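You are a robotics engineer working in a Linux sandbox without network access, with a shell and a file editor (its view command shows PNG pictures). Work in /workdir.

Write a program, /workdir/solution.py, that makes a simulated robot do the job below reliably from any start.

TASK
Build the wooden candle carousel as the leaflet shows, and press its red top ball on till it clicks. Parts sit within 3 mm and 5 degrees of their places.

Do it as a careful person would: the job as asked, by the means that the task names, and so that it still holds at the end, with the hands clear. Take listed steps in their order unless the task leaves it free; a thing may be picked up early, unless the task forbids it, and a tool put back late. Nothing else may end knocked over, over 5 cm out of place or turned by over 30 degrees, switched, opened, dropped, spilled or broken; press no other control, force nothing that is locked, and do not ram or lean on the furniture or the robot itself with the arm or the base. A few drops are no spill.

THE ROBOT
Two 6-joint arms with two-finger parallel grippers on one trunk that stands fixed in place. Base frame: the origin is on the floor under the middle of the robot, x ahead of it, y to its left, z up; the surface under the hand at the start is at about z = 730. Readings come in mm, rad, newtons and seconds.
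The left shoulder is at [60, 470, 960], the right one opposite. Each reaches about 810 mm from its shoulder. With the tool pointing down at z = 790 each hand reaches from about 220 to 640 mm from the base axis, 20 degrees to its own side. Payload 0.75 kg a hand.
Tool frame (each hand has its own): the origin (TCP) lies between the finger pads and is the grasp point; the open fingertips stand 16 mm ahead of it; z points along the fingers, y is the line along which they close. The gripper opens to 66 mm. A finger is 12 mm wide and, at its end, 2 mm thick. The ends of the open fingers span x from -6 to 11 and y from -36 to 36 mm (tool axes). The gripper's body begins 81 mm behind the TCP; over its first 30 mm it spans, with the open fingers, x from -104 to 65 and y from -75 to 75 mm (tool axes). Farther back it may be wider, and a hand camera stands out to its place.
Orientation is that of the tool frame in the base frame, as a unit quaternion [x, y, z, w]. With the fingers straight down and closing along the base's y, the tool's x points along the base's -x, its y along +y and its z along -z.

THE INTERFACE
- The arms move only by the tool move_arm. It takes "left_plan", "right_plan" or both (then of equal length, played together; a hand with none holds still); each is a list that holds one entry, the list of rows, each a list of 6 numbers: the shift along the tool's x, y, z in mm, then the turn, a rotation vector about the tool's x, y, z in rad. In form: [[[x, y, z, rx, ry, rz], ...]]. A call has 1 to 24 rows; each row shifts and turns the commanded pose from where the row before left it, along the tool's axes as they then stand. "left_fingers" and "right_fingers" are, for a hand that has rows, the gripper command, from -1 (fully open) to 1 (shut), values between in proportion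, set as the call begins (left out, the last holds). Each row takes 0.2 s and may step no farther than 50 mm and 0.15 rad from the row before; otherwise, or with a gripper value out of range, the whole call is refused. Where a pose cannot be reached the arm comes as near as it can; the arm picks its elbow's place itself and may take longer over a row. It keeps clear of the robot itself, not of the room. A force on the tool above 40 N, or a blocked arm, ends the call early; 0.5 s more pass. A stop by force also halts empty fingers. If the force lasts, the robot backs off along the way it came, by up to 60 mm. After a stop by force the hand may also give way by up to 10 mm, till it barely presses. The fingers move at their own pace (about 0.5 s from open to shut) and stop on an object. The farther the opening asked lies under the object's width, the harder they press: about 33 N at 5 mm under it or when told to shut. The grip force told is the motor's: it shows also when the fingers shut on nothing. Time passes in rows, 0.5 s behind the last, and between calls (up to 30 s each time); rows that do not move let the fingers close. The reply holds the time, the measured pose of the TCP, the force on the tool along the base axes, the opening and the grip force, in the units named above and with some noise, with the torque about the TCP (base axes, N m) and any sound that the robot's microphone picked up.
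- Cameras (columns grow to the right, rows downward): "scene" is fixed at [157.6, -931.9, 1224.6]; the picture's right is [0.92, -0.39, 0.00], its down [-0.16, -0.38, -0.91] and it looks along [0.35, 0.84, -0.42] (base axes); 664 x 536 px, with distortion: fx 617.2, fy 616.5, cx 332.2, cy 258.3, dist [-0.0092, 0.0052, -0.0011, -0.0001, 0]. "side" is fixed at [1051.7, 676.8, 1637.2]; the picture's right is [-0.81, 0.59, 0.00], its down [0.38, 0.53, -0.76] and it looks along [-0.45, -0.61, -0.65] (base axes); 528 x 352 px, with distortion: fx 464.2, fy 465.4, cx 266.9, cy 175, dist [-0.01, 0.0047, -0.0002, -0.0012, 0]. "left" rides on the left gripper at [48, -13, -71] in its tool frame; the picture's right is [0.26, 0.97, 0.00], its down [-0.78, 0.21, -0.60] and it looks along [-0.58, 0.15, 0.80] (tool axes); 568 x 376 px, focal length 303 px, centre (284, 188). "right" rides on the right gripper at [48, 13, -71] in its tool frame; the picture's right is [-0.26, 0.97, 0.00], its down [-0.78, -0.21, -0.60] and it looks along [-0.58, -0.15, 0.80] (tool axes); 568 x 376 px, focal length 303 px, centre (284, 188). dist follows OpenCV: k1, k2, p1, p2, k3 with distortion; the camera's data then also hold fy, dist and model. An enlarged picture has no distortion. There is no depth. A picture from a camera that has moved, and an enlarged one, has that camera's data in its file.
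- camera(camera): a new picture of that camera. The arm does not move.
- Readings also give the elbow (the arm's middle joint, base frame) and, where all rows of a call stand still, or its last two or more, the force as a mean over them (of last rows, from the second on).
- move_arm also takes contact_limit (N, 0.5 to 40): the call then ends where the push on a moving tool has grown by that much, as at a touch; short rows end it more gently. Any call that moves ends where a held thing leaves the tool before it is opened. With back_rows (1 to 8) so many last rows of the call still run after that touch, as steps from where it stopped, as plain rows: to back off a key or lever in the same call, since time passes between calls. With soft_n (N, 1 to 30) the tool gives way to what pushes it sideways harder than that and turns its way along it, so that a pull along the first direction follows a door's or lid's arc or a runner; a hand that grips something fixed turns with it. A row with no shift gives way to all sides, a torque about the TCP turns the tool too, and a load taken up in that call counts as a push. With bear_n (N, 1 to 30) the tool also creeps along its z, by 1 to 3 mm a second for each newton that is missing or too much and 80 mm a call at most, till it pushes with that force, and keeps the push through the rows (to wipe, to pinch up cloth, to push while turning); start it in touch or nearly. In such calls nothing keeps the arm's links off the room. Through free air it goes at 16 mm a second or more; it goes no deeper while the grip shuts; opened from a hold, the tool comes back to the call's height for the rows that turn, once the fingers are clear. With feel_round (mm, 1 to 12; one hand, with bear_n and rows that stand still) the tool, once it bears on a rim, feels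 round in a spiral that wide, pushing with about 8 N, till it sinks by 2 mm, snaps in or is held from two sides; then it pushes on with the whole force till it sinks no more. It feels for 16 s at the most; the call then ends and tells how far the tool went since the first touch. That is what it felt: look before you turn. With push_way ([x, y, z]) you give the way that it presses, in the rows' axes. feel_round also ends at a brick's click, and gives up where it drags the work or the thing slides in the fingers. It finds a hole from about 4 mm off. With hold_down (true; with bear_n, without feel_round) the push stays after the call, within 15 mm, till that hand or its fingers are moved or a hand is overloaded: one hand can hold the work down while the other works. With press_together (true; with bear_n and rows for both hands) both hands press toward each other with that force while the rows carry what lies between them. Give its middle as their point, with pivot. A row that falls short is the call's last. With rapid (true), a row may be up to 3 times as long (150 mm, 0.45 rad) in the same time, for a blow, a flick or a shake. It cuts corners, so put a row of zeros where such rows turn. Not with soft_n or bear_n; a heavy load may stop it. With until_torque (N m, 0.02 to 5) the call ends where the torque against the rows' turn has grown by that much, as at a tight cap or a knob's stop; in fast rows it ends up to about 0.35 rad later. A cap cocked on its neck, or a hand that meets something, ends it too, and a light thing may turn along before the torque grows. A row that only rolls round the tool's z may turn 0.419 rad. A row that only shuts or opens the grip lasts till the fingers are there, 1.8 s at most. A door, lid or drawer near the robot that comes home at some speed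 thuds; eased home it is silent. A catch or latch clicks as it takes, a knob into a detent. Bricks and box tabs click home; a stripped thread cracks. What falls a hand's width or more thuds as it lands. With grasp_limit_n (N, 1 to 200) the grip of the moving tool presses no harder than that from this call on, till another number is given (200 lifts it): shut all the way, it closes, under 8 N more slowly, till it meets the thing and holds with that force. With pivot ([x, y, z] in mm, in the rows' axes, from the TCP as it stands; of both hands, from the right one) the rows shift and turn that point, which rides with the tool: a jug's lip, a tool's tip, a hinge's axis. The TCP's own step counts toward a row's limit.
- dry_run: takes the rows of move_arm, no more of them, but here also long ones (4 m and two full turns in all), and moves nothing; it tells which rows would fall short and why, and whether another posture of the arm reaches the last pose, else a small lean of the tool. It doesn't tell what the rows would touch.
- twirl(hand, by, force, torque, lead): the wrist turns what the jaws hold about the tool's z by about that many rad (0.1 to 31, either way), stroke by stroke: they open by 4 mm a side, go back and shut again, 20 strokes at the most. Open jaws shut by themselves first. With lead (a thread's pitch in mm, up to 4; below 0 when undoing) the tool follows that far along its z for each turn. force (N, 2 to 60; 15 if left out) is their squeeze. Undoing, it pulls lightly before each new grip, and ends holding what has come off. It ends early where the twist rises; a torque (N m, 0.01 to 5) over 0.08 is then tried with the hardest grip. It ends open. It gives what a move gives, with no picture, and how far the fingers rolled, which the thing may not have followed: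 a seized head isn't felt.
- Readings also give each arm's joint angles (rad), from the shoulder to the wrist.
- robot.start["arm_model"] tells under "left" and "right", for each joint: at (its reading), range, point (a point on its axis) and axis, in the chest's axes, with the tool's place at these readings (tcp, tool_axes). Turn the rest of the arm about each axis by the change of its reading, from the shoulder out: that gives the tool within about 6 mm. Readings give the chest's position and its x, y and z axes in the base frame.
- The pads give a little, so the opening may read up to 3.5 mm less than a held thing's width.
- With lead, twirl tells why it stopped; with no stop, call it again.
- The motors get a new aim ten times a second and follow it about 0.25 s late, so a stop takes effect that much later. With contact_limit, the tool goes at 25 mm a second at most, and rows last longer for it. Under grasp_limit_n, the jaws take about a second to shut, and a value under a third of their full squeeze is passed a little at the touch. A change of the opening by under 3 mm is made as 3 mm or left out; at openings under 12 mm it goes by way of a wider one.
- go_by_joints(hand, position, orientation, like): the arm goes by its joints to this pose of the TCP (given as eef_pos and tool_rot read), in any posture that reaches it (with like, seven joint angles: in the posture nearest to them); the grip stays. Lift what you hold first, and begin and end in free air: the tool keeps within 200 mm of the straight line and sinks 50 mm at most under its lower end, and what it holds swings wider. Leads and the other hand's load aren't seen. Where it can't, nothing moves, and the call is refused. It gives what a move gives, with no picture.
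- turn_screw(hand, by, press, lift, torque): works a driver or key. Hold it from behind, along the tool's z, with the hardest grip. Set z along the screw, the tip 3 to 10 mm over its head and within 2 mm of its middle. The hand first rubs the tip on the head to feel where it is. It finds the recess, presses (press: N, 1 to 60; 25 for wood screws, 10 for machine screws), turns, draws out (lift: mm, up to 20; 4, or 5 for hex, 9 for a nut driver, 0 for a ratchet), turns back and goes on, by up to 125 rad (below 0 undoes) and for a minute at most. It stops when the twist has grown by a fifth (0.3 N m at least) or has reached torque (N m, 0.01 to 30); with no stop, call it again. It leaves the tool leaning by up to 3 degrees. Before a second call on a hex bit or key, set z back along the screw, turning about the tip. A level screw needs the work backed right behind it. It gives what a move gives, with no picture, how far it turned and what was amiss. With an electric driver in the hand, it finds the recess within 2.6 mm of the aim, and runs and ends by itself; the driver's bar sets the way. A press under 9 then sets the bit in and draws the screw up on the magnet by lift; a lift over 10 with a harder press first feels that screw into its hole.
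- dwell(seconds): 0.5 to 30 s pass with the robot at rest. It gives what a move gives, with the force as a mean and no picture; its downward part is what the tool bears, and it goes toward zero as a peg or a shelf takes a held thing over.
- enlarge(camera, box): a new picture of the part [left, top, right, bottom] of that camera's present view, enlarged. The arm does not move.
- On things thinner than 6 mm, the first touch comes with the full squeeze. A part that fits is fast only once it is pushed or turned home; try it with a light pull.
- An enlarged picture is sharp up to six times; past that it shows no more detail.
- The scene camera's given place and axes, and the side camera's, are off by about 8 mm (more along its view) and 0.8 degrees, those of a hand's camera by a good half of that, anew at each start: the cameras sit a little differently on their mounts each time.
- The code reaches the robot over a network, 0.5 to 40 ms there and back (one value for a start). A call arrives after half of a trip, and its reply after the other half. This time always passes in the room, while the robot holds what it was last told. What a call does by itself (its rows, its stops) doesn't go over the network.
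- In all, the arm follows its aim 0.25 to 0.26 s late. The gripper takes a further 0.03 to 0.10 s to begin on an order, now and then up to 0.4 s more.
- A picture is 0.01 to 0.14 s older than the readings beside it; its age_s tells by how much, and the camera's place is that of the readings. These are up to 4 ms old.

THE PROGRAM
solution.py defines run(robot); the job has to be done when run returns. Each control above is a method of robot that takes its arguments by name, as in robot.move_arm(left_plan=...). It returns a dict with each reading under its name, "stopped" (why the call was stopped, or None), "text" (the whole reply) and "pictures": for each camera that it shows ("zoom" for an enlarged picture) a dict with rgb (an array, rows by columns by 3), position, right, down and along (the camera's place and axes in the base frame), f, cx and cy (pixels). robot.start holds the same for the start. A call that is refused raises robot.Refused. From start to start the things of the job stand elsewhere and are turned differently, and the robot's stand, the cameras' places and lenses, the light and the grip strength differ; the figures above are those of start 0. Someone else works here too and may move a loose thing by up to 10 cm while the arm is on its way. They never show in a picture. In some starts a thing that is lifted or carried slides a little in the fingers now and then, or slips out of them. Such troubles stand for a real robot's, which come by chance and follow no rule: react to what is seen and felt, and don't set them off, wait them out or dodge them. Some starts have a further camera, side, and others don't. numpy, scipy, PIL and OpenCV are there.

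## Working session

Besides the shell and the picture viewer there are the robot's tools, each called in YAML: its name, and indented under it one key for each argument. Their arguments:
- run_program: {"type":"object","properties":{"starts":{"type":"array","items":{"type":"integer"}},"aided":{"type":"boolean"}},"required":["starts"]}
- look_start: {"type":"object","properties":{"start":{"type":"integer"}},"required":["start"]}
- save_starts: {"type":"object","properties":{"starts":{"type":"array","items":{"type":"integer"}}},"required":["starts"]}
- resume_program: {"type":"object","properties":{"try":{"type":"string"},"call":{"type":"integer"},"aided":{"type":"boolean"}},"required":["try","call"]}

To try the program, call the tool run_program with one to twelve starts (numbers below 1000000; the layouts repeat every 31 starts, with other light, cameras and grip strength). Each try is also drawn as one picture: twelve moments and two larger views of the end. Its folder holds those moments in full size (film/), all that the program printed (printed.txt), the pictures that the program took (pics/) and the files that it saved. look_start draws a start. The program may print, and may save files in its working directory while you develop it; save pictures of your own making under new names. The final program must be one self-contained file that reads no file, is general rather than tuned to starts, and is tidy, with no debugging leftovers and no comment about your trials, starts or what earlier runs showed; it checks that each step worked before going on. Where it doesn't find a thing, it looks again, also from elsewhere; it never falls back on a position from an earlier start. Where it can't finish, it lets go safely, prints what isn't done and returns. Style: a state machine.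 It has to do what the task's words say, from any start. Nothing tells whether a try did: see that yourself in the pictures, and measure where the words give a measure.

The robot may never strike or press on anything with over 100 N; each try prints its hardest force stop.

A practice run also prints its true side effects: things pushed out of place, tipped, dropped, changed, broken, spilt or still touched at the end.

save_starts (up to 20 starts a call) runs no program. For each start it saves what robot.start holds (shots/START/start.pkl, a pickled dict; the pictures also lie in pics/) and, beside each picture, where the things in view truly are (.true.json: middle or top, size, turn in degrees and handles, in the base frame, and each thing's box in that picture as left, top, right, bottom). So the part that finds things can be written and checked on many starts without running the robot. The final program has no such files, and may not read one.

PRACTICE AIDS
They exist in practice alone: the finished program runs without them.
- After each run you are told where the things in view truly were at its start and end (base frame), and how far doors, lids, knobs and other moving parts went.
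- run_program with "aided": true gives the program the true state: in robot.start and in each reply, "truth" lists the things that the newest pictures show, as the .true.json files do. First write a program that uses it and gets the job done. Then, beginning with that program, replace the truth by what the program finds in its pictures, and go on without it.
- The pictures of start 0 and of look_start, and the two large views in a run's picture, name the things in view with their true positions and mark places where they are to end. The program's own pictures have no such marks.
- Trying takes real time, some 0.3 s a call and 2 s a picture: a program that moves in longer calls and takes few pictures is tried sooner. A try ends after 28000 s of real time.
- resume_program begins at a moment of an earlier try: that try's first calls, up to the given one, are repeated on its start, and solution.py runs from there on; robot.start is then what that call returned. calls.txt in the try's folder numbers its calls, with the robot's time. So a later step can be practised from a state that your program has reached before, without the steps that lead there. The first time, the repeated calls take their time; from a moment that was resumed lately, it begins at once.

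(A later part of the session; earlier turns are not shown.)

```bash
cd /workdir; for r in runs/049*; do echo $r; grep -h 'SETBACK\|said\|missing \[.[a-z]\|Trace' $r/log.txt | cut -c1-150; grep '\] press [0-9]' $r/log.txt | tail -1; done; ./sm 049_start22 049_start23 049_start24 049_start25 049_start26 049_start27 | awk '{ if (length($0)>150 || /total|start/) print }' | cut -c1-210
```

```text
runs/049_start22
[1689 2020s 3070r] said right ['heard: snap']
[1690 2021s 3073r] press 15 [-1.3, 0.2, -0.5, 0.2, 0.5, 0.1]
runs/049_start23
[1833 2115s 3548r] SETBACK no free way for the right arm
[1841 2122s 3562r] SETBACK no free way for the right arm
[1849 2130s 3575r] SETBACK no free way for the right arm
[1861 2146s 3592r] SETBACK the ball had to be laid down
[1926 2236s 3680r] SETBACK the ball is no longer where it was
[2048 2396s 3877r] said right ['heard: snap']
[2049 2397s 3880r] press 7 [-0.3, -0.1, 0.0, -0.0, -0.2, -0.3]
runs/049_start24
[1851 2053s 3237r] said right ['heard: snap']
[1852 2054s 3240r] press 7 [0.9, -1.1, -0.6, -0.0, 0.0, 0.1]
runs/049_start25
[408 461s 613r] SETBACK a tree is no longer where it was
[1519 1808s 2905r] SETBACK the vane has shifted in the hand
[1538 1837s 2938r] SETBACK the vane had to be laid down
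[1779 2123s 3311r] said left ['heard: snap']
[1809 2182s 3362r] SETBACK a vane does not sit in its place
[1780 2124s 3314r] press 7 [-0.3, 1.1, -0.1, 0.2, 0.3, 0.1]
runs/049_start26
[1794 2053s 3337r] SETBACK the ball does not click
[1876 2164s 3468r] said right ['heard: snap']
[1877 2165s 3471r] press 23 [-3.0, -1.8, -0.3, -0.1, 0.0, 0.1]
runs/049_start27
[1867 2122s 3378r] SETBACK the ball does not click
[1942 2222s 3486r] said right ['heard: snap']
[1943 2223s 3490r] press 11 [1.2, -1.0, -0.2, 0.2, -0.0, -0.1]
049_start22
 292-367 125r tree r-45(4.06)@-120.0 tree r-45(1.26) seen3 st3 push low0.89 [-0.1 -0.4 0.2 -0.1 0.1 0.6] True 316:EV turned -120.0 [(-0.5763494711478604)]
 1222-1331 223r vane l30(16.89)@60.0 vane l30(14.79) seen4 st4 push low0.83 [0.2 -0.1 1.0 1.5 3.4 0.2] True 1243:EV turned 60.0 [(-1.327817353906261), (-1.0909803616083522)] HO
 1331-1442 212r vane l30(17.34)@60.0 vane l30(15.23) seen4 st5 push low0.75 [0.1 0.5 1.1 0.9 3.5 0.1] True 1353:EV turned 60.0 [(-1.4026516592271705), (-3.9198886156333743)] HO
 1442-1547 208r vane l30(17.68)@60.0 vane l30(15.58) seen4 st4 push low0.78 [-0.1 0.4 1.0 1.6 3.7 0.1] True 1462:EV turned 60.0 [(-0.7655357915564311), (-2.973648828378644)] HO
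 1547-1673 177r ball l105(10.8) seen4 st4 push low0.45 [0.1 0.0 0.2 0.1 0.1 0.3] True 1567:EV turned 3.38 [(-1.5146176110359972), (-2.2641436922460607)] 1586:EV turned 2.26 [(-1.7607921221256606), (-0.936692384
 total 2074s 3113r
049_start23
 327-411 133r tree l-45(4.29)@-120.0 tree l-45(1.47) seen3 st11 push low0.81 [-0.1 0.4 0.1 -0.1 0.0 -0.1] True 346:EV turned -120.0 [(-8.327298745460105)]
 1148-1258 270r vane l-45(3.97)@-60.0 vane l-45(4.31)@60.0 vane l-45(2.02) seen5 st7 push low0.85 [0.0 -0.5 0.8 1.0 4.0 -1.2] True 1167:EV turned -40.0 [(-0.26491713347560186), (14.315477824873685)] 1187:EV tur
 1258-1417 318r vane l-45(4.43)@60.0 vane l-45(2.38) seen10 st25 push2 low0.77 [0.4 -0.3 0.9 0.7 4.8 -0.9] True 1280:EV turned 60.0 [(-0.27170246839043655), (14.571541165536939)]
 1417-1500 232r vane l-38(5.94)@90.0 vane l-45(2.38) seen4 st3 push low0.83 [0.4 -0.0 0.9 -0.2 4.0 -1.0] True 1436:EV turned 90.0 [(0.4802554538741719), (-18.225879435261625)]
 1500-1608 197r vane l-38(7.38)@60.0 vane l-38(5.35) seen5 st11 push low0.74 [0.4 -0.2 1.1 0.2 3.3 -0.9] True 1519:EV turned 60.0 [(0.7821463173618675), (-17.453623943436067)]
 1608-1797 396r vane l30(15.73)@120.0 vane l30(13.07) seen11 st19 push2 low0.83 [0.1 0.3 1.1 1.2 3.1 -0.8] True 1629:EV turned 100.0 [(0.2887933904018337), (20.040402175288097)] HO
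 1797-2032 359r ball r-60(2.72) ball r45(2.46) ball l-75(8.75) seen3 st3 push low0.0 [-0.0 -0.4 -0.0 -1.0 -0.0 0.3] True 1815:EV turned -18.96 [(-0.2960304879511153), (1.5842811812797761)] 1833:SETBACK no free 
 total 2445s 3922r
049_start24
 298-417 188r tree l-15(19.85)@120.0 tree l-15(16.94) seen4 st5 push low0.73 [-0.0 -0.4 -0.1 -0.1 -0.2 2.6] True 320:EV turned 120.0 [(-0.9159795636018058)] HO
 1509-1631 237r vane l30(17.46)@-60.0 vane l30(15.39) seen4 st8 push low0.85 [0.2 0.1 0.9 0.5 4.0 0.5] True 1532:EV turned -60.0 [(-1.202118199060325), (-3.2372152625617936)] HO
 1631-1754 221r vane l-38(38.81)@-120.0 vane l-38(35.8) seen4 st5 push low0.82 [0.3 0.2 0.9 0.8 3.6 0.8] True 1651:EV turned -120.0 [(-1.3900088613375483), (-2.7147416819880044)] HO
 1754-1837 107r ball r-45(1.88) seen4 st4 push low0.57 [0.6 -0.4 -0.0 -1.4 -0.4 -0.8] True 1776:EV turned 3.23 [(-1.3586656493717557), (-0.07170795628155835)]
 total 2102s 3282r
049_start25
 258-347 146r tree l-45(4.07)@-120.0 tree l-45(4.13)@-120.0 tree l-45(1.29) seen3 st3 push low0.82 [0.2 -0.8 0.2 0.0 0.0 3.4] True 278:EV turned -60.0 [(-57.77251254466563)] 298:EV turned -60.0 [(2.561267054861
 1192-1281 164r vane l30(4.61)@30.0 vane l30(1.93) seen4 st8 push low0.76 [0.3 0.0 0.9 0.0 3.5 0.3] True 1211:EV turned 30.0 [(-2.0559931809703627), (19.122577279960424)]
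 1281-1370 187r vane l-30(6.09)@60.0 vane l-30(4.02) seen4 st8 push low0.86 [0.3 0.2 1.2 0.4 3.6 0.4] True 1300:EV turned 60.0 [(0.0740221063812042), (18.494908090322557)]
 1461-1672 361r vane l42(11.63)@120.0 vane l42(10.91)@60.0 vane l42(8.72) vane l-38(3.0) seen5 st10 push low0.74 [0.5 0.3 1.1 0.4 3.1 0.7] True 1478:EV turned 60.0 [(0.39642500910543127), (15.525803465076699)] 
 1672-1764 140r ball l90(13.5) seen3 st3 push low0.67 [-0.6 -0.3 0.2 0.5 1.4 1.6] True 1690:EV turned -11.89 [(-0.6671771605058949), (0.47001428540295304)] HO
 total 2266s 3432r
049_start26
 1154-1294 314r vane l-45(4.45)@-60.0 vane l-38(5.22)@-30.0 vane l-45(2.26) seen5 st15 push low0.82 [0.1 -0.2 0.9 -0.7 4.0 -0.8] True 1174:EV turned -40.0 [(-0.598642842453238), (16.620699851685828)] 1198:EV tu
 1294-1404 229r vane l-38(6.79)@-60.0 vane l-38(4.61) seen5 st12 push low0.82 [0.1 -0.0 0.8 -0.0 5.1 -0.7] True 1316:EV turned -60.0 [(-0.6667227613238137), (-14.609482357462179)]
 1404-1502 212r vane l-45(7.9)@-60.0 vane l-45(5.82) seen4 st9 push low0.82 [0.1 0.1 0.8 -0.0 4.4 -0.7] True 1424:EV turned -60.0 [(-0.7034904509023296), (-13.23242273104223)]
 1691-1765 110r ball l60(3.39) seen3 st2 push low0.6 [-0.7 -0.9 -0.3 -0.8 -0.0 0.4] True 1710:EV turned 11.53 [(-0.8377774394324955), (1.584911582483147)]
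 total 2211s 3514r
049_start27
 333-427 136r tree l-45(4.49)@-120.0 tree l-45(2.34) seen4 st11 push low0.81 [-0.2 -0.2 0.1 -0.0 -0.1 0.4] True 354:EV turned -100.0 [(20.25141366477756)]
 1195-1344 313r vane l-45(4.23)@-60.0 vane l-38(4.73)@-30.0 vane l-38(2.29) seen6 st20 push low0.85 [0.2 0.1 1.0 0.2 3.6 0.1] True 1215:EV turned -40.0 [(0.16362489080529655), (16.70007444889215)] 1235:EV turne
 1344-1454 247r vane l-38(8.45)@-60.0 vane l-38(8.65)@-30.0 vane l-38(6.14) seen4 st6 push low0.84 [0.1 0.2 0.9 0.2 3.8 0.2] True 1365:EV turned -40.0 [(0.006537047267872781), (20.577367838593844)] 1385:EV turn
 1645-1760 182r vane l30(18.72)@-60.0 vane l30(16.56) seen4 st12 push low0.82 [0.3 -0.2 1.0 0.7 3.6 0.1] True 1664:EV turned -60.0 [(-1.1059312266586665), (-4.7943777965487175)] HO
 1760-1844 120r ball l-45(3.09) seen4 st5 push low0.35 [0.2 -0.1 -0.0 -0.7 0.5 0.0] True 1781:EV turned 4.79 [(-0.5800503005775149), (-0.4056542691987359)]
 total 2275s 3536r
```

```bash
cd /workdir; for s in 22 23 24 25 26 27; do ls runs/049_start$s/film | tail -3 | tr '\n' ' '; echo; done; ls runs/049_start22/pics | tail -3
```

```text
09_1434s.png 10_1764s.png 11_2074s.png 
09_1556s.png 10_2033s.png 11_2445s.png 
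09_1414s.png 10_1752s.png 11_2102s.png 
09_1533s.png 10_1884s.png 11_2266s.png 
09_1534s.png 10_1888s.png 11_2211s.png 
09_1508s.png 10_1861s.png 11_2275s.png 
994_zoom.png
995_zoom.json
995_zoom.png
```

```bash
cd /workdir; ./py - <<'EOF'
import cv2,numpy as np
ims=[]
for s in range(22,28):
    im=cv2.imread(f'runs/049_start{s}/film.png');ims.append(cv2.resize(im[600:1000,72:568],None,fx=1.1,fy=1.1))
import glob
ims=[]
for s in range(22,28):
    im=cv2.imread(sorted(glob.glob(f'runs/049_start{s}/film/11_*'))[0]);h,w=im.shape[:2];c=im[int(h*.2):int(h*.8),int(w*.25):int(w*.8)];ims.append(cv2.resize(c,(520,460),interpolation=cv2.INTER_CUBIC))
cv2.imwrite('tmp/m.png',np.vstack([np.hstack(ims[:3]),np.hstack(ims[3:])]))
EOF
for s in 26 27; do grep '\] press \|look ball\|built' runs/049_start$s/log.txt | tail -24 | cut -c1-150; echo; done
```

```text
[1727 1963s 3193r] look ball 0.60 sc0.51/214 si0.90/188 le0.54/241 le0.55/316 low 0.73/710 stand tray sd [0.34, 0.44, 0.24]
[1738 1981s 3212r] look ball 0.80 si0.91/229 le0.78/241 le0.73/421 ri0.76/168 ri0.84/312 low 0.56/364 post sd [0.3, 0.31, 0.23]
[1747 1988s 3221r] look ball 0.81 si0.94/224 le0.85/233 le0.77/375 ri0.79/188 ri0.77/378 low 0.56/384 post sd [0.3, 0.32, 0.23]
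[1756 1994s 3237r] look ball 0.68 si0.94/220 le0.77/237 le0.58/368 ri0.60/168 ri0.60/362 low 0.49/440 post sd [0.31, 0.32, 0.21]
[1765 2003s 3254r] look ball 0.80 si0.89/307 le0.94/216 le0.77/434 ri0.81/208 ri0.70/430 low 0.61/532 post sd [0.28, 0.3, 0.2]
[1765 2003s 3254r] built [-0.7, -0.9, -0.3, -0.8, -0.0, 0.4] True
[1765 2003s 3255r] press plan 2.42
[1774 2022s 3269r] look ball 0.84 sc0.93/168 si0.86/306 ri0.69/104 ri0.82/168 low 0.51/764 post sd [0.31, 0.35, 0.24]
[1779 2030s 3282r] press 3 [0.4, -0.3, 1.2, 0.3, 0.3, -0.5]
[1781 2033s 3289r] press 7 [-0.4, 0.8, 0.9, 0.7, 0.5, -0.2]
[1783 2036s 3296r] press 11 [-0.6, 0.3, 0.7, 0.5, 0.5, -0.1]
[1785 2039s 3304r] press 15 [-1.2, 2.0, 0.8, 0.6, 0.2, 0.1]
[1787 2042s 3311r] press 19 [-0.4, 0.4, 0.6, 0.8, 0.8, -0.0]
[1789 2045s 3319r] press 23 [-2.1, 2.4, 0.4, 0.7, 0.5, 0.2]
[1791 2048s 3327r] press 27 [-2.3, 2.1, 0.3, 0.6, 0.7, 0.2]
[1793 2051s 3334r] press 31 [-2.2, 2.0, 0.8, 0.7, 0.5, 0.2]
[1855 2131s 3408r] press plan 2.35
[1863 2143s 3418r] look ball 0.85 sc0.93/164 si0.83/297 ri0.81/104 ri0.85/168 low 0.84/2020 frame sd [0.3, 0.33, 0.25]
[1867 2149s 3429r] press 3 [-0.2, -0.0, 1.6, 0.2, -0.0, -0.3]
[1869 2153s 3437r] press 7 [-1.1, -0.1, 1.0, -0.0, 0.2, -0.1]
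[1871 2156s 3446r] press 11 [-0.5, -1.2, 0.4, -0.2, -0.0, 0.1]
[1873 2159s 3454r] press 15 [-0.7, -1.9, 0.7, -0.3, -0.6, 0.0]
[1875 2162s 3463r] press 19 [-1.1, -2.2, 0.6, 0.3, -0.3, -0.5]
[1877 2165s 3471r] press 23 [-3.0, -1.8, -0.3, -0.1, 0.0, 0.1]

[1454 1638s 2659r] built [0.1, 0.2, 0.9, 0.2, 3.8, 0.2] True
[1556 1750s 2836r] built [-0.1, -0.1, 1.0, 0.8, 3.6, 0.1] True
[1645 1847s 3009r] built [0.2, 0.4, 1.0, 0.8, 3.9, 0.1] True
[1760 1987s 3191r] built [0.3, -0.2, 1.0, 0.7, 3.6, 0.1] True
[1786 2024s 3224r] look ball 0.82 le0.79/224 le0.83/417 low 0.73/850 base sd [0.41, 0.82, 0.36]
[1794 2033s 3232r] look ball 0.65 le0.74/249 le0.58/348 low 0.79/416 post sd [0.49, 0.96, 0.29]
[1805 2050s 3252r] look ball 0.83 sc0.83/233 le0.85/237 le0.82/333 ri0.88/196 ri0.81/416 low 0.55/304 post sd [0.32, 0.33, 0.14]
[1819 2062s 3271r] look ball 0.76 sc0.67/236 le0.83/237 le0.77/331 ri0.81/168 ri0.75/357 low 0.43/281 post sd [0.34, 0.34, 0.17]
[1828 2068s 3279r] look ball 0.71 sc0.52/166 le0.74/189 le0.67/284 ri0.74/156 ri0.81/344 low 0.46/302 post sd [0.33, 0.34, 0.18]
[1836 2073s 3295r] look ball 0.64 sc0.27/134 le0.70/176 le0.56/264 ri0.68/164 ri0.79/353 low 0.48/324 post sd [0.31, 0.34, 0.17]
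[1844 2080s 3311r] look ball 0.73 sc0.74/292 le0.78/180 le0.70/347 ri0.84/204 ri0.69/439 low 0.56/397 post sd [0.29, 0.3, 0.13]
[1844 2080s 3311r] built [0.2, -0.1, -0.0, -0.7, 0.5, 0.0] True
[1844 2080s 3312r] press plan 2.5
[1853 2099s 3327r] look ball 0.75 sc0.74/296 si0.82/220 ri0.57/84 ri0.77/141 low 0.77/314 post sd [0.32, 0.42, 0.17]
[1858 2108s 3339r] press 3 [-0.2, -1.0, 0.8, -0.3, -0.4, 0.2]
[1860 2111s 3347r] press 7 [1.5, -1.8, 0.5, -0.5, -0.3, 0.2]
[1862 2114s 3356r] press 11 [2.2, -3.0, 0.4, -0.6, -0.4, 0.1]
[1864 2118s 3365r] press 15 [2.6, -3.5, 0.3, -1.1, -0.2, 0.2]
[1866 2121s 3375r] press 19 [2.7, -7.2, 0.3, -0.6, -0.5, -0.1]
[1926 2196s 3446r] press plan 2.54
[1933 2209s 3457r] look ball 0.83 sc0.79/293 si0.85/212 ri0.87/60 ri0.88/123 low 0.72/421 hub sd [0.31, 0.39, 0.17]
[1939 2217s 3471r] press 3 [0.6, 0.7, 1.5, 0.0, 0.1, -0.1]
[1941 2220s 3480r] press 7 [1.9, -0.1, 1.2, -0.2, -0.2, 0.4]
[1943 2223s 3490r] press 11 [1.2, -1.0, -0.2, 0.2, -0.0, -0.1]
```

View /workdir/tmp/m.png

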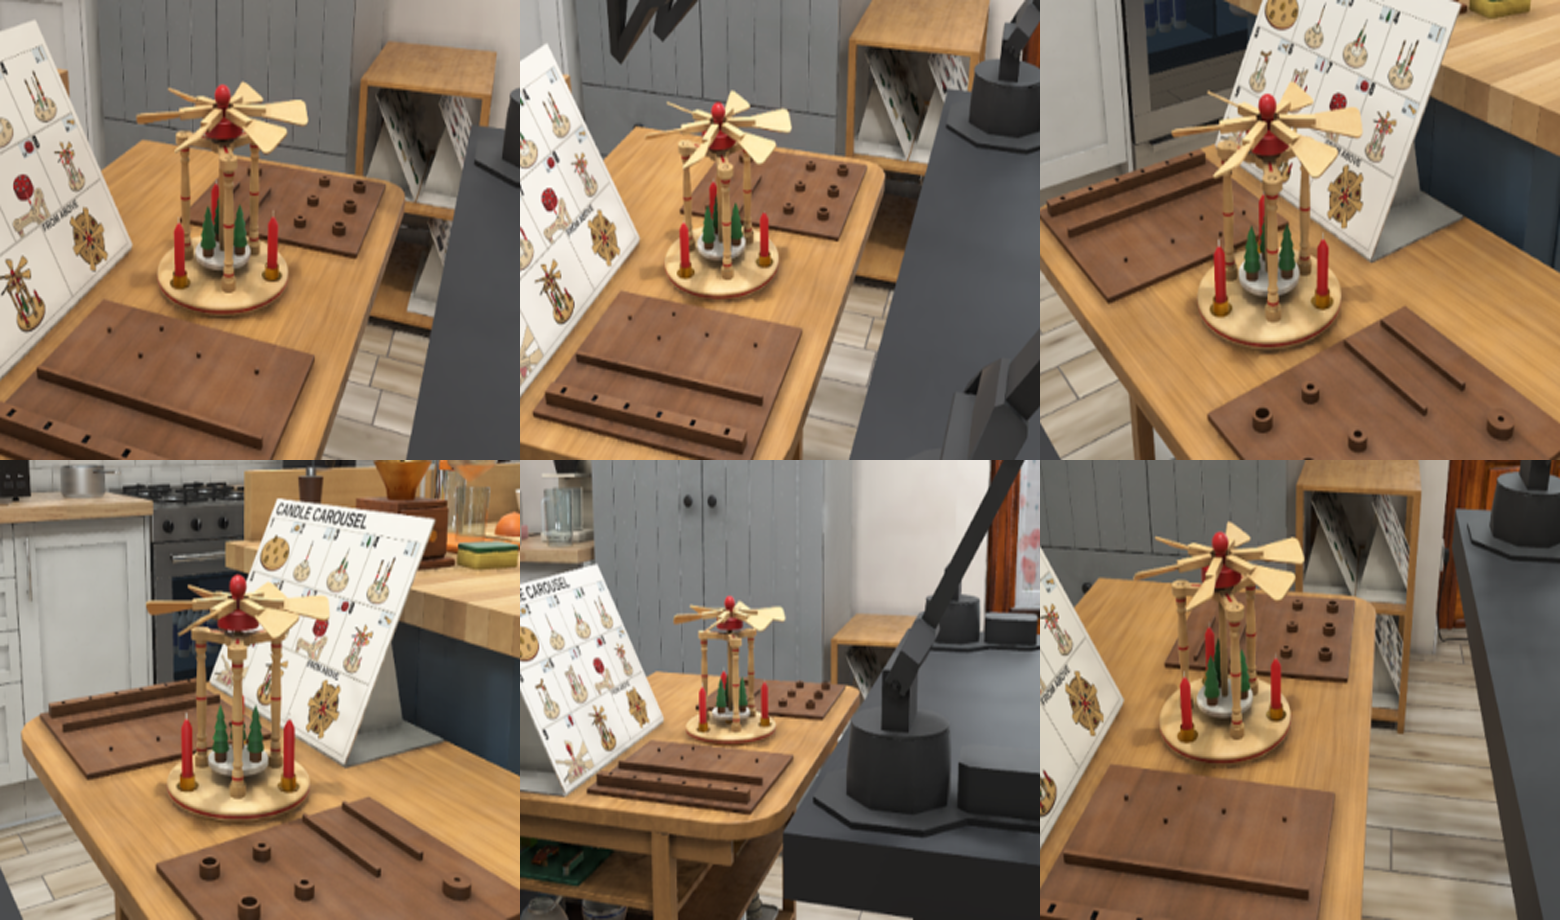

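```bash
cd /workdir && cat build.sh && ls dev && wc -l dev/*.py
```

```text
#!/bin/sh
# ./build.sh '{"until":3}'  -> dev build with that cfg;  ./build.sh final -> clean build
cd /workdir/dev
if [ "$1" = final ]; then cat [a-k]_*.py | grep -v '#dev$' > ../solution.py
else cat [a-k]_*.py z_dev.py > ../solution.py; echo "${1:-{\}}" > ../cfg.json; fi
a_geom.py
b_shape.py
c_parts.py
d_vision.py
e_arm.py
f_space.py
g_room.py
h_search.py
i_plan.py
j_skill.py
k_job.py
shapes_param.py
t1.py
t2.py
t3.py
t4.py
t5.py
t6.py
t7.py
t8.py
t9.py
xexp_lib.py
z_dev.py
   168 dev/a_geom.py
   155 dev/b_shape.py
   124 dev/c_parts.py
   315 dev/d_vision.py
   318 dev/e_arm.py
    74 dev/f_space.py
   314 dev/g_room.py
   198 dev/h_search.py
   318 dev/i_plan.py
   382 dev/j_skill.py
   209 dev/k_job.py
    52 dev/shapes_param.py
    16 dev/t1.py
    10 dev/t2.py
    32 dev/t3.py
    16 dev/t4.py
    14 dev/t5.py
    17 dev/t6.py
    38 dev/t7.py
    39 dev/t8.py
    26 dev/t9.py
    51 dev/xexp_lib.py
   168 dev/z_dev.py
  3054 total
```

```bash
cd /workdir && ./build.sh final && ./py -m py_compile solution.py; wc solution.py; sed -n 1,450p solution.py
```

```text
  2547  16596 131497 solution.py
"""Builds the wooden candle carousel with two arms, guided by their cameras."""
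import re
from contextlib import suppress
from itertools import product

import cv2
import numpy as np
from scipy.sparse.csgraph import dijkstra
from scipy.spatial import ConvexHull, cKDTree
from scipy.spatial.distance import cdist
from scipy.spatial.transform import Rotation

X, Y, Z = np.eye(3)
DEG = np.pi / 180
HANDS = ("left", "right")


# ---------------------------------------------------------------- geometry

def unit(v):
    v = np.asarray(v, float)
    return v / np.maximum(np.linalg.norm(v, axis=-1, keepdims=True), 1e-12)


def turn(vector):
    """Rotation matrix of one rotation vector, or of each of many."""
    return Rotation.from_rotvec(np.reshape(vector, (-1, 3))).as_matrix().reshape(np.shape(vector) + (3,))


def rotvec(R):
    return Rotation.from_matrix(R.reshape(-1, 3, 3)).as_rotvec().reshape(R.shape[:-1])


def pose(p=(0, 0, 0), R=np.eye(3)):
    p, R = np.asarray(p, float), np.asarray(R, float)
    T = np.zeros(np.broadcast_shapes(p.shape[:-1], R.shape[:-2]) + (4, 4))
    T[..., :3, :3], T[..., :3, 3], T[..., 3, 3] = R, p, 1
    return T


def tidy(T):
    """The same pose, rid of rounding errors."""
    return pose(T[:3, 3], turn(rotvec(T[:3, :3])))


def inv(T):
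    Rt = np.swapaxes(T[..., :3, :3], -1, -2)
    return pose(-(Rt @ T[..., :3, 3:])[..., 0], Rt)


def apply(T, points):
    """One point or a list of them, placed by one pose or by each of many."""
    moved = np.atleast_2d(points) @ np.swapaxes(T[..., :3, :3], -1, -2) + T[..., None, :3, 3]
    return moved if np.ndim(points) > 1 else moved[..., 0, :]


def shifted(T, d):
    return pose(T[..., :3, 3] + d, T[..., :3, :3])


def spin(angle):
    return pose(R=turn(np.multiply.outer(angle, Z)))


def nudged(T, step, about):
    """T shifted by step[:3] and turned by step[3:] about a point, all in world axes."""
    R = turn(step[..., 3:])
    return pose(about + step[..., :3] - (R @ about[..., None])[..., 0], R) @ T


def step_between(A, B, about):
    """The step for which nudged(A, step, about) is B."""
    D = B @ inv(A)
    shift = (D[..., :3, :3] @ about[..., None])[..., 0] + D[..., :3, 3] - about
    return np.concatenate([shift, rotvec(D[..., :3, :3])], -1)


def swing(a, b):
    """The shortest rotation that takes direction a to direction b."""
    axis = np.cross(a, b)
    if np.linalg.norm(axis) < 1e-9:
        axis = np.cross(a, [0.36, 0.48, 0.8]) * 1e-9
    return turn(unit(axis * 1e6) * np.arctan2(np.linalg.norm(axis), np.dot(a, b)))


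def angle_between(a, b):
    return np.arccos(np.clip(np.sum(unit(a) * unit(b), -1), -1, 1))


def wrap(angle, period=2 * np.pi):
    return (angle + period / 2) % period - period / 2


def heading(T):
    return np.arctan2(T[..., 1, 0], T[..., 0, 0])


def polar(radius, angle, z=0.0):
    return np.stack(np.broadcast_arrays(radius * np.cos(angle), radius * np.sin(angle), z), -1)


def first(entry):
    return entry[0]


def grid(*values):
    """Every combination of the values, as one flat array for each."""
    return [v.ravel() for v in np.meshgrid(*values, indexing="ij")]


# ---------------------------------------------------------------- kinematics
# Joints: waist, shoulder, elbow, forearm roll, wrist pitch, wrist roll. The left
# arm's readings are mirrored on input, so that one set of formulas serves both.

UPPER_ARM, UPPER_BEND, FOREARM, HAND_LENGTH = 305.94, 0.19740, 300.0, 199.7
Q_MIN = np.array([-2.0, -1.75, 0.4, -3.0, 0.12, -3.0])        # the elbow stays bent, and the wrist bent to one side
Q_MAX = np.array([2.0, 1.205, 3.0, 3.0, 2.15, 3.0])
MIRROR = {"left": np.array([-1, 1, 1, -1, 1, -1]), "right": np.ones(6)}


def axis_turn(axis, angle):
    c, s = np.cos(angle), np.sin(angle)
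    i, j = (axis + 1) % 3, (axis + 2) % 3
    R = np.zeros(np.shape(angle) + (3, 3))
    R[..., axis, axis], R[..., i, i], R[..., j, j], R[..., j, i], R[..., i, j] = 1, c, c, s, -s
    return R


def chain(shoulder, q):
    """Tool pose, joint points and joint axes at the angles q (one posture or many)."""
    q = np.moveaxis(np.asarray(q, float), -1, 0)
    waist = axis_turn(2, q[0])
    elbow = shoulder + UPPER_ARM * (waist @ axis_turn(1, q[1] + UPPER_BEND))[..., 2]
    fore = waist @ axis_turn(1, q[1] + q[2] - np.pi / 2)
    wrist = elbow + FOREARM * fore[..., 0]
    rolled = fore @ axis_turn(0, q[3])
    R = rolled @ axis_turn(1, q[4]) @ axis_turn(0, q[5]) @ axis_turn(1, np.pi / 2)
    root = shoulder + 0 * elbow
    points = np.stack([root, root, elbow, wrist, wrist, wrist], -2)
    axes = np.stack([waist[..., 2], waist[..., 1], waist[..., 1], fore[..., 0], rolled[..., 1], R[..., 2]], -2)
    return pose(wrist + HAND_LENGTH * R[..., 2], R), points, axes


def forward(shoulder, q):
    return chain(shoulder, q)[0]


def jacobian(shoulder, q):
    T, points, axes = chain(shoulder, q)
    return np.vstack([np.cross(axes, T[:3, 3] - points).T, axes.T])


def inverse(shoulder, T):
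    """Joint angles for tool poses; NaN if out of reach."""
    d = T[..., :3, 3] - HAND_LENGTH * T[..., :3, 2] - shoulder
    reach = np.linalg.norm(d, axis=-1)
    with np.errstate(invalid="ignore"):
        at_shoulder = np.arccos((UPPER_ARM ** 2 + reach ** 2 - FOREARM ** 2) / (2 * UPPER_ARM * reach))
        at_elbow = np.arccos((UPPER_ARM ** 2 + FOREARM ** 2 - reach ** 2) / (2 * UPPER_ARM * FOREARM))
    q0 = np.arctan2(d[..., 1], d[..., 0])
    q1 = np.arccos(d[..., 2] / reach) - at_shoulder - UPPER_BEND
    q2 = np.pi - at_elbow + UPPER_BEND
    fore = axis_turn(2, q0) @ axis_turn(1, q1 + q2 - np.pi / 2)
    M = np.swapaxes(fore, -1, -2) @ T[..., :3, :3] @ axis_turn(1, -np.pi / 2)
    q3 = np.arctan2(M[..., 1, 0], -M[..., 2, 0])
    q4 = np.arccos(np.clip(M[..., 0, 0], -1, 1))
    q5 = np.arctan2(M[..., 0, 1], M[..., 0, 2])
    return np.stack([q0, q1, q2, q3, q4, q5], -1)


# ---------------------------------------------------------------- shapes

ANY, WOOD, PALE, BRASS, WHITE, BLACK, GREEN, RED = range(8)      # paints, the least telling first
OUTLINE, CREASE = 1, 2                                            # when an edge shows


class Shape:
    """A rigid thing: the edges it may show, and the solids that hide what lies behind it."""

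    def __init__(self):
        self.edges = np.zeros((0, 16))    # point, tangent, two face normals, length, kind, two paints
        self.cones = np.zeros((0, 6))     # x, y, z0, z1, r0, r1
        self.hulls = []                   # planes of convex solids
        self.skin = np.zeros((0, 3))      # points all over the surface

    def _add(self, p, t, n1, n2, length, kind, paint1, paint2):
        """Face 1 lies left of the tangent, seen from outside."""
        rows = np.empty((len(p), 16))
        rows[:, :3], rows[:, 3:6], rows[:, 6:9], rows[:, 9:12] = p, t, n1, n2
        rows[:, 12], rows[:, 13], rows[:, 14], rows[:, 15] = length, kind, paint1, paint2
        self.edges = np.vstack([self.edges, rows])

    def line(self, a, b, n1, n2, kind, paint1, paint2, pitch=1.0):
        a, b = np.asarray(a, float), np.asarray(b, float)
        length = np.linalg.norm(b - a)
        n = int(length / pitch) + 1
        self._add(a + np.outer((np.arange(n) + 0.5) / n, b - a), unit(b - a), n1, n2, length / n, kind, paint1, paint2)

    def patch(self, corners, normal, inside, outside):
        """A painted patch or a hole's mouth; the corners run anticlockwise about the normal."""
        for a, b in zip(corners, np.roll(corners, -1, 0)):
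            self.line(a, b, normal, normal, CREASE, inside, outside, 0.7)
        return self

    def lathe(self, profile, paint, at=(0, 0), sides=40, crease=40 * DEG):
        """A turned piece. Profile rows (r, z[, paint up to the next row]) run from below over the outside."""
        rz = np.array([row[:2] for row in profile], float)
        paints = [row[2] if len(row) > 2 else paint for row in profile]
        along = unit(np.diff(rz, axis=0))
        normals = np.c_[along[:, 1], -along[:, 0]]
        angles = np.arange(sides) * 2 * np.pi / sides
        half = np.pi / sides

        def ring(r, z, offset=0.0):
            return np.c_[r * np.cos(angles + offset), r * np.sin(angles + offset), np.full(sides, z)]

        centre = np.array([at[0], at[1], 0.0])
        for i, ((r0, z0), (r1, z1)) in enumerate(zip(rz, rz[1:])):
            length = np.hypot(r1 - r0, z1 - z0)
            if z1 > z0:
                self.cones = np.vstack([self.cones, [at[0], at[1], z0, z1, r0, r1]])
                n = int(length / 1.5) + 1
                for s in (np.arange(n) + 0.5) / n:
                    self._add(centre + ring(r0 + s * (r1 - r0), z0 + s * (z1 - z0)), ring(*along[i]),
                              ring(*normals[i], -half), ring(*normals[i], half), length / n, OUTLINE, paints[i], paints[i])
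            if i and r0 > 0:
                sharp = angle_between(along[i - 1], along[i]) > crease or paints[i - 1] != paints[i]
                self._add(centre + ring(r0, z0), ring(1, 0, np.pi / 2), ring(*normals[i]), ring(*normals[i - 1]),
                          2 * half * r0, OUTLINE | CREASE * sharp, paints[i], paints[i - 1])
        arc = np.r_[0, np.cumsum(np.linalg.norm(np.diff(rz, axis=0), axis=1))]
        for s in np.linspace(0, arc[-1], int(arc[-1] / 4) + 2):
            r, z = np.interp(s, arc, rz[:, 0]), np.interp(s, arc, rz[:, 1])
            count = int(2 * np.pi * r / 4) + 1
            self.skin = np.vstack([self.skin, centre + [polar(r, 2 * np.pi * k / count, z) for k in range(count)]])
        return self

    def solid(self, corners, paint, crease=50 * DEG, pitch=1.0):
        """The convex solid round some corners."""
        corners = np.asarray(corners, float)
        hull = ConvexHull(corners)
        planes = hull.equations
        self.hulls.append(planes[np.unique(planes.round(5) + 0.0, axis=0, return_index=True)[1]])
        for i, (facet, neighbours) in enumerate(zip(hull.simplices, hull.neighbors)):
            for k, j in enumerate(neighbours):
                bend = angle_between(planes[i, :3], planes[j, :3])
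                if j > i and bend > 1e-3:
                    a, b = corners[np.delete(facet, k)]
                    if np.cross(planes[i, :3], b - a) @ (corners[facet[k]] - a) < 0:
                        a, b = b, a
                    self.line(a, b, planes[i, :3], planes[j, :3], OUTLINE | CREASE * (bend > crease), paint, paint, pitch)
            n = int(np.linalg.norm(corners[facet] - corners[np.roll(facet, 1)], axis=1).max() / (4 * pitch)) + 1
            mix = np.array([(a, b, n - a - b) for a in range(n + 1) for b in range(n + 1 - a)]) / n
            self.skin = np.vstack([self.skin, mix @ corners[facet]])
        self.skin = self.skin[np.unique((self.skin / (3 * pitch)).round(), axis=0, return_index=True)[1]]
        return self

    def bar(self, low, high, bevel, paint, T=np.eye(4), pitch=1.0):
        """A box with rounded edges, placed by T."""
        middle, half = np.add(low, high) / 2, np.subtract(high, low) / 2
        signs = np.array(np.meshgrid(*[[-1, 1]] * 3)).reshape(3, -1).T
        self.solid(apply(T, np.vstack([middle + signs * (half - bevel * (1 - axis)) for axis in np.eye(3)])), paint, pitch=pitch)
        for k, (i, j) in enumerate([(1, 2), (2, 0), (0, 1)]):
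            for si, sj in signs[:4, [0, 2]]:
                n1, n2 = si * np.eye(3)[i], sj * np.eye(3)[j]
                mid, run = middle + (n1 + n2) * (half - bevel / 2 + 0.02), np.cross(n1, n2) * (half[k] - 2 * bevel)
                self.line(*apply(T, [mid - run, mid + run]), T[:3, :3] @ n1, T[:3, :3] @ n2, CREASE, paint, paint, pitch)
        return self

    def inside(self, points, margin=0.0):
        """For each point and each solid, whether the point lies in the solid grown by the margin."""
        x, y, z0, z1, r0, r1 = self.cones.T
        z = points[:, 2:]
        radius = r0 + np.clip((z - z0) / (z1 - z0), 0, 1) * (r1 - r0)
        found = [(z > z0 - margin) & (z < z1 + margin) & (np.hypot(points[:, :1] - x, points[:, 1:2] - y) < radius + margin)]
        found += [((points @ h[:, :3].T + h[:, 3]).max(1) < margin)[:, None] for h in self.hulls]
        return np.hstack(found)

    def done(self):
        self.low, self.high = self.edges[:, :3].min(0), self.edges[:, :3].max(0)
        self.middle = (self.low + self.high) / 2
        self.radius = np.linalg.norm(self.edges[:, :3] - self.middle, axis=1).max()
        return self

    def showing(self, eye):
        """The edges that face the eye, as point, tangent (own face on its left), length and paint."""
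        E = self.edges
        look = eye - E[:, :3]
        front1, front2 = np.einsum("ij,ij->i", look, E[:, 6:9]) > 0, np.einsum("ij,ij->i", look, E[:, 9:12]) > 0
        kind = E[:, 13].astype(int)
        keep = ((front1 != front2) & (kind & OUTLINE > 0)) | (front1 & front2 & (kind & CREASE > 0))
        E, front1, front2 = E[keep], front1[keep], front2[keep]
        first = front1 & (~front2 | (E[:, 14] >= E[:, 15]))
        faint = front1 & front2 & (E[:, 14] == E[:, 15])
        return (E[:, :3], E[:, 3:6] * np.where(first, 1, -1)[:, None], E[:, 12],
                np.where(first, E[:, 14], E[:, 15]).astype(int), faint)

    def hides(self, eye, points, grow=0.0):
        """Which points this shape, grown by so many mm, hides from the eye (all in its own frame)."""
        hidden = np.zeros(len(points), bool)
        d = points - eye
        nearest = np.clip(d @ (self.middle - eye) / np.einsum("ij,ij->i", d, d), 0, 1)
        near = np.linalg.norm(eye + nearest[:, None] * d - self.middle, axis=1) < self.radius + abs(grow)
        d = d[near] + 1e-9
        if not len(d):
            return hidden
        end = 1 - (0.6 + max(grow, 0)) / np.linalg.norm(d, axis=1)
        hit = np.zeros(len(d), bool)
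        if len(self.cones):
            x, y, z0, z1, r0, r1 = self.cones.T
            dx, dy, dz = d[:, :1], d[:, 1:2], d[:, 2:]
            ta, tb = (z0 - eye[2]) / dz, (z1 - eye[2]) / dz
            ta, tb = np.maximum(np.minimum(ta, tb), 0), np.minimum(np.maximum(ta, tb), end[:, None])
            slope = (r1 - r0) / (z1 - z0)
            ox, oy, ro, rd = eye[0] - x, eye[1] - y, r0 + slope * (eye[2] - z0) + grow, slope * dz
            vertex = -(ox * dx + oy * dy - ro * rd) / (dx * dx + dy * dy - rd * rd + 1e-9)
            for t in (ta, tb, np.minimum(np.maximum(vertex, ta), tb)):
                hit |= ((ta < tb) & (np.hypot(ox + t * dx, oy + t * dy) < ro + t * rd)).any(1)
        for planes in self.hulls:
            rate = d @ planes[:, :3].T
            t = (grow - planes[:, :3] @ eye - planes[:, 3]) / rate
            hit |= np.where(rate < 0, t, 0).max(1).clip(0) < np.minimum(np.where(rate > 0, t, 1).min(1), end)
        hidden[near] = hit
        return hidden


# ---------------------------------------------------------------- the things (mm)
# Each part's frame has z up as it is built in, with the origin at its foot; a
# vane's origin is where its peg meets its stem, with x toward the blade.

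THIRDS = np.arange(3) * 120 * DEG
SIXTHS = np.arange(6) * 60 * DEG
TABLE, TRAY_TOP, BASE_TOP = 730.0, 8.0, 16.0
SOCKET_RING, CUP_RING, PEG_RING, SLOT_RING = 58.0, 75.0, 26.0, 17.85


def arc(r, z, radius, start, stop, n=4):
    return [(r + radius * np.cos(a), z + radius * np.sin(a)) for a in np.linspace(start, stop, n + 1) * DEG]


def mirrored(points, axis):
    """The points together with their images in the plane across an axis."""
    return np.vstack([points, np.multiply(points, 1 - 2 * axis)])


def base_shape():
    shape = Shape().lathe([(0, 0)] + arc(88.6, 6.4, 6.4, -90, -22.5, 3) + [(95, 6.4, ANY)]
                          + arc(88.4, 9.4, 6.6, 0, 90) + [(0, 16)], WOOD, sides=200)
    shape.lathe([(13, 16), (11.9, 16), (11.9, 28), (4.4, 28), (3.2, 26.8), (3.2, 23)], BRASS)
    for a in THIRDS:
        shape.lathe([(11, 16, ANY), (9.95, 16), (9.95, 28), (5.15, 28), (4.2, 27, ANY), (4.2, 23)], WOOD, polar(SOCKET_RING, a))
        shape.lathe([(11.8, 16), (14.45, 17.8), (9.75, 17.8), (9.75, 29), (8.35, 29), (7.3, 28), (7.3, 24)], BRASS,
                    polar(CUP_RING, a + np.pi))
    return shape.done()


def turntable_shape():
    shape = Shape().lathe([(0, 0), (2, 0), (3, 1), (3, 10.2)], ANY, sides=24)
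    shape.lathe([(0, 10.2)] + arc(38.4, 11.7, 1.5, -90, 0, 3) + arc(38.4, 16.3, 1.5, 0, 90, 3) + [(0, 17.8)], WHITE, sides=120)
    shape.lathe([(5, 17.8), (5, 153.8), (2.8, 153.8, ANY), (2.8, 179.5, ANY), (1.8, 180.5, ANY), (0, 180.5)], WOOD,
                sides=32, crease=60 * DEG)
    for a in THIRDS:
        shape.lathe([(2.95, 17.8), (2.95, 24), (2, 25), (0, 25)], WOOD, polar(PEG_RING, a), sides=24, crease=60 * DEG)
    return shape.done()


def tree_shape():
    tiers = [(10, 11.1), (11, 11.7), (7.65, 23.5), (10.1, 23.55), (5.45, 34.5), (8.2, 34.55), (3.3, 45.5), (5.4, 45.55), (0, 59)]
    return Shape().lathe([(0, 0, ANY), (7.8, 0, ANY), (7.8, 11.1)] + tiers, GREEN).done()


def post_shape():
    lower = [(0, 0), (3, 0), (4, 1), (4, 9.55), (7.05, 9.55), (7.05, 14.5), (7.05, 17.5), (7.05, 21.9),
             (5.1, 24.9), (6.8, 29.1), (5.1, 33.2), (6.4, 51.8), (7.15, 70.5)]
    profile = lower + [(r, 144 - z) for r, z in lower[::-1]]
    for band in (5, 12, 19):
        profile[band] += (ANY,)
    return Shape().lathe(profile, WOOD, sides=32, crease=60 * DEG).done()


def frame_shape():
    shape = Shape().lathe([(7.15, 0), (16, 0), (16, 10), (7.15, 10), (6, 9)], WOOD, sides=60)
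    for a in THIRDS:
        shape.lathe([(5.65, 0), (12, 0), (12, 10), (5.65, 10), (4.5, 9)], WOOD, polar(SOCKET_RING, a), sides=60)
        shape.bar((9, -7.9, 0), (51, 7.9, 10), 0.5, WOOD, spin(a))
        shape.patch(apply(spin(a), [(19, -2, 10), (43, -2, 10), (43, 2, 10), (19, 2, 10)]), Z, ANY, WOOD)
    level = shape.edges[:, :3] * [1, 1, 0] + 5 * Z
    holes = np.array([0 * Z] + [polar(SOCKET_RING, a) for a in THIRDS]) + 5 * Z
    by_hole = np.linalg.norm(level[:, None] - holes, axis=2).min(1) < 7.4
    shape.edges = shape.edges[~shape.inside(level, -0.7).any(1) | by_hole | (shape.edges[:, 14] == ANY)]
    return shape.done()


def candle_shape():
    return Shape().lathe([(0, 0), (6, 0), (6.95, 1), (6.95, 61.8), (2, 69.8), (0, 69.8)], RED, crease=60 * DEG).done()


def hub_shape():
    shape = Shape().lathe([(0, 0), (26, 0), (27, 1), (27, 17), (26, 18), (2.9, 18, BLACK), (2.9, 13)], RED, sides=100, crease=60 * DEG)
    for a in SIXTHS:
        shape.patch(apply(spin(a), [(12.65, -3.2, 18), (23.05, -3.2, 18), (23.05, 3.2, 18), (12.65, 3.2, 18)]), Z, ANY, RED)
    return shape.done()


def vane_shape():
    shape = Shape().bar((-5, -6.1, 0), (40.3, 6.1, 9.4), 0.5, WOOD).bar((-5, -3, -11.35), (5, 3, 1), 0.5, WOOD)
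    outline = [(x, y, 1.1) for x, y in [(34.6, 7.95)] + arc(90.4, 11.2, 8.1, 0, 100, 5)]
    return shape.solid(apply(pose(4.8 * Z, turn(27 * DEG * X)), mirrored(mirrored(outline, Y), Z)), WOOD).done()


def ball_shape():
    return Shape().lathe([(0, 0), (7.05, 0), (7.05, 13.1)] + arc(0, 21.4, 10.9, -45, 90, 15), RED, crease=60 * DEG).done()


def tray_shape():
    shape = Shape().bar((-150, -130, 0), (150, 130, TRAY_TOP), 1.0, ANY, pitch=2.0)
    shape.skin = shape.skin[:0]                        # clearance takes a tray's board as a raised floor
    return shape


def stand_tray_shape():
    """The tray in which the candles, the posts and the turntable stand, beside the frame's rails."""
    shape = tray_shape()
    for at in [(x, y) for x in (-110, -45) for y in (-80, 0, 80)]:
        shape.lathe([(10, 8), (10, 18.5), (0, 18.5)], ANY, at, sides=24)
    shape.lathe([(14, 8), (14, 19), (0, 19)], ANY, (90, -75), sides=24)
    for x in (40, 100):
        shape.bar((x - 3, -16, 8), (x + 3, 120, 16), 0.3, ANY)
    return shape.done()


def rack_tray_shape():
    """The tray with the rack for the vanes and the pegs for the trees."""
    shape = tray_shape()
    shape.bar((-138, 95, 8), (138, 113, 24), 0.3, ANY).bar((-138, 26, 8), (138, 32, 20), 0.3, ANY)
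    for at in [(45, -100), (45, -45), (105, -72)]:
        shape.lathe([(2.5, 8), (2.5, 12.5), (0, 12.5)], ANY, at, sides=12)
    return shape.done()


def leaflet_shape():
    return Shape().bar((0, -213, -3), (300, 213, 0), 0.3, WHITE, pose(2 * Z, turn(-61.5 * DEG * Y)), pitch=2.5).done()


SHAPES = {"base": base_shape(), "turntable": turntable_shape(), "tree": tree_shape(), "post": post_shape(),
          "frame": frame_shape(), "candle": candle_shape(), "hub": hub_shape(), "vane": vane_shape(),
          "ball": ball_shape(), "stand tray": stand_tray_shape(), "rack tray": rack_tray_shape(),
          "leaflet": leaflet_shape()}


# ---------------------------------------------------------------- vision
```

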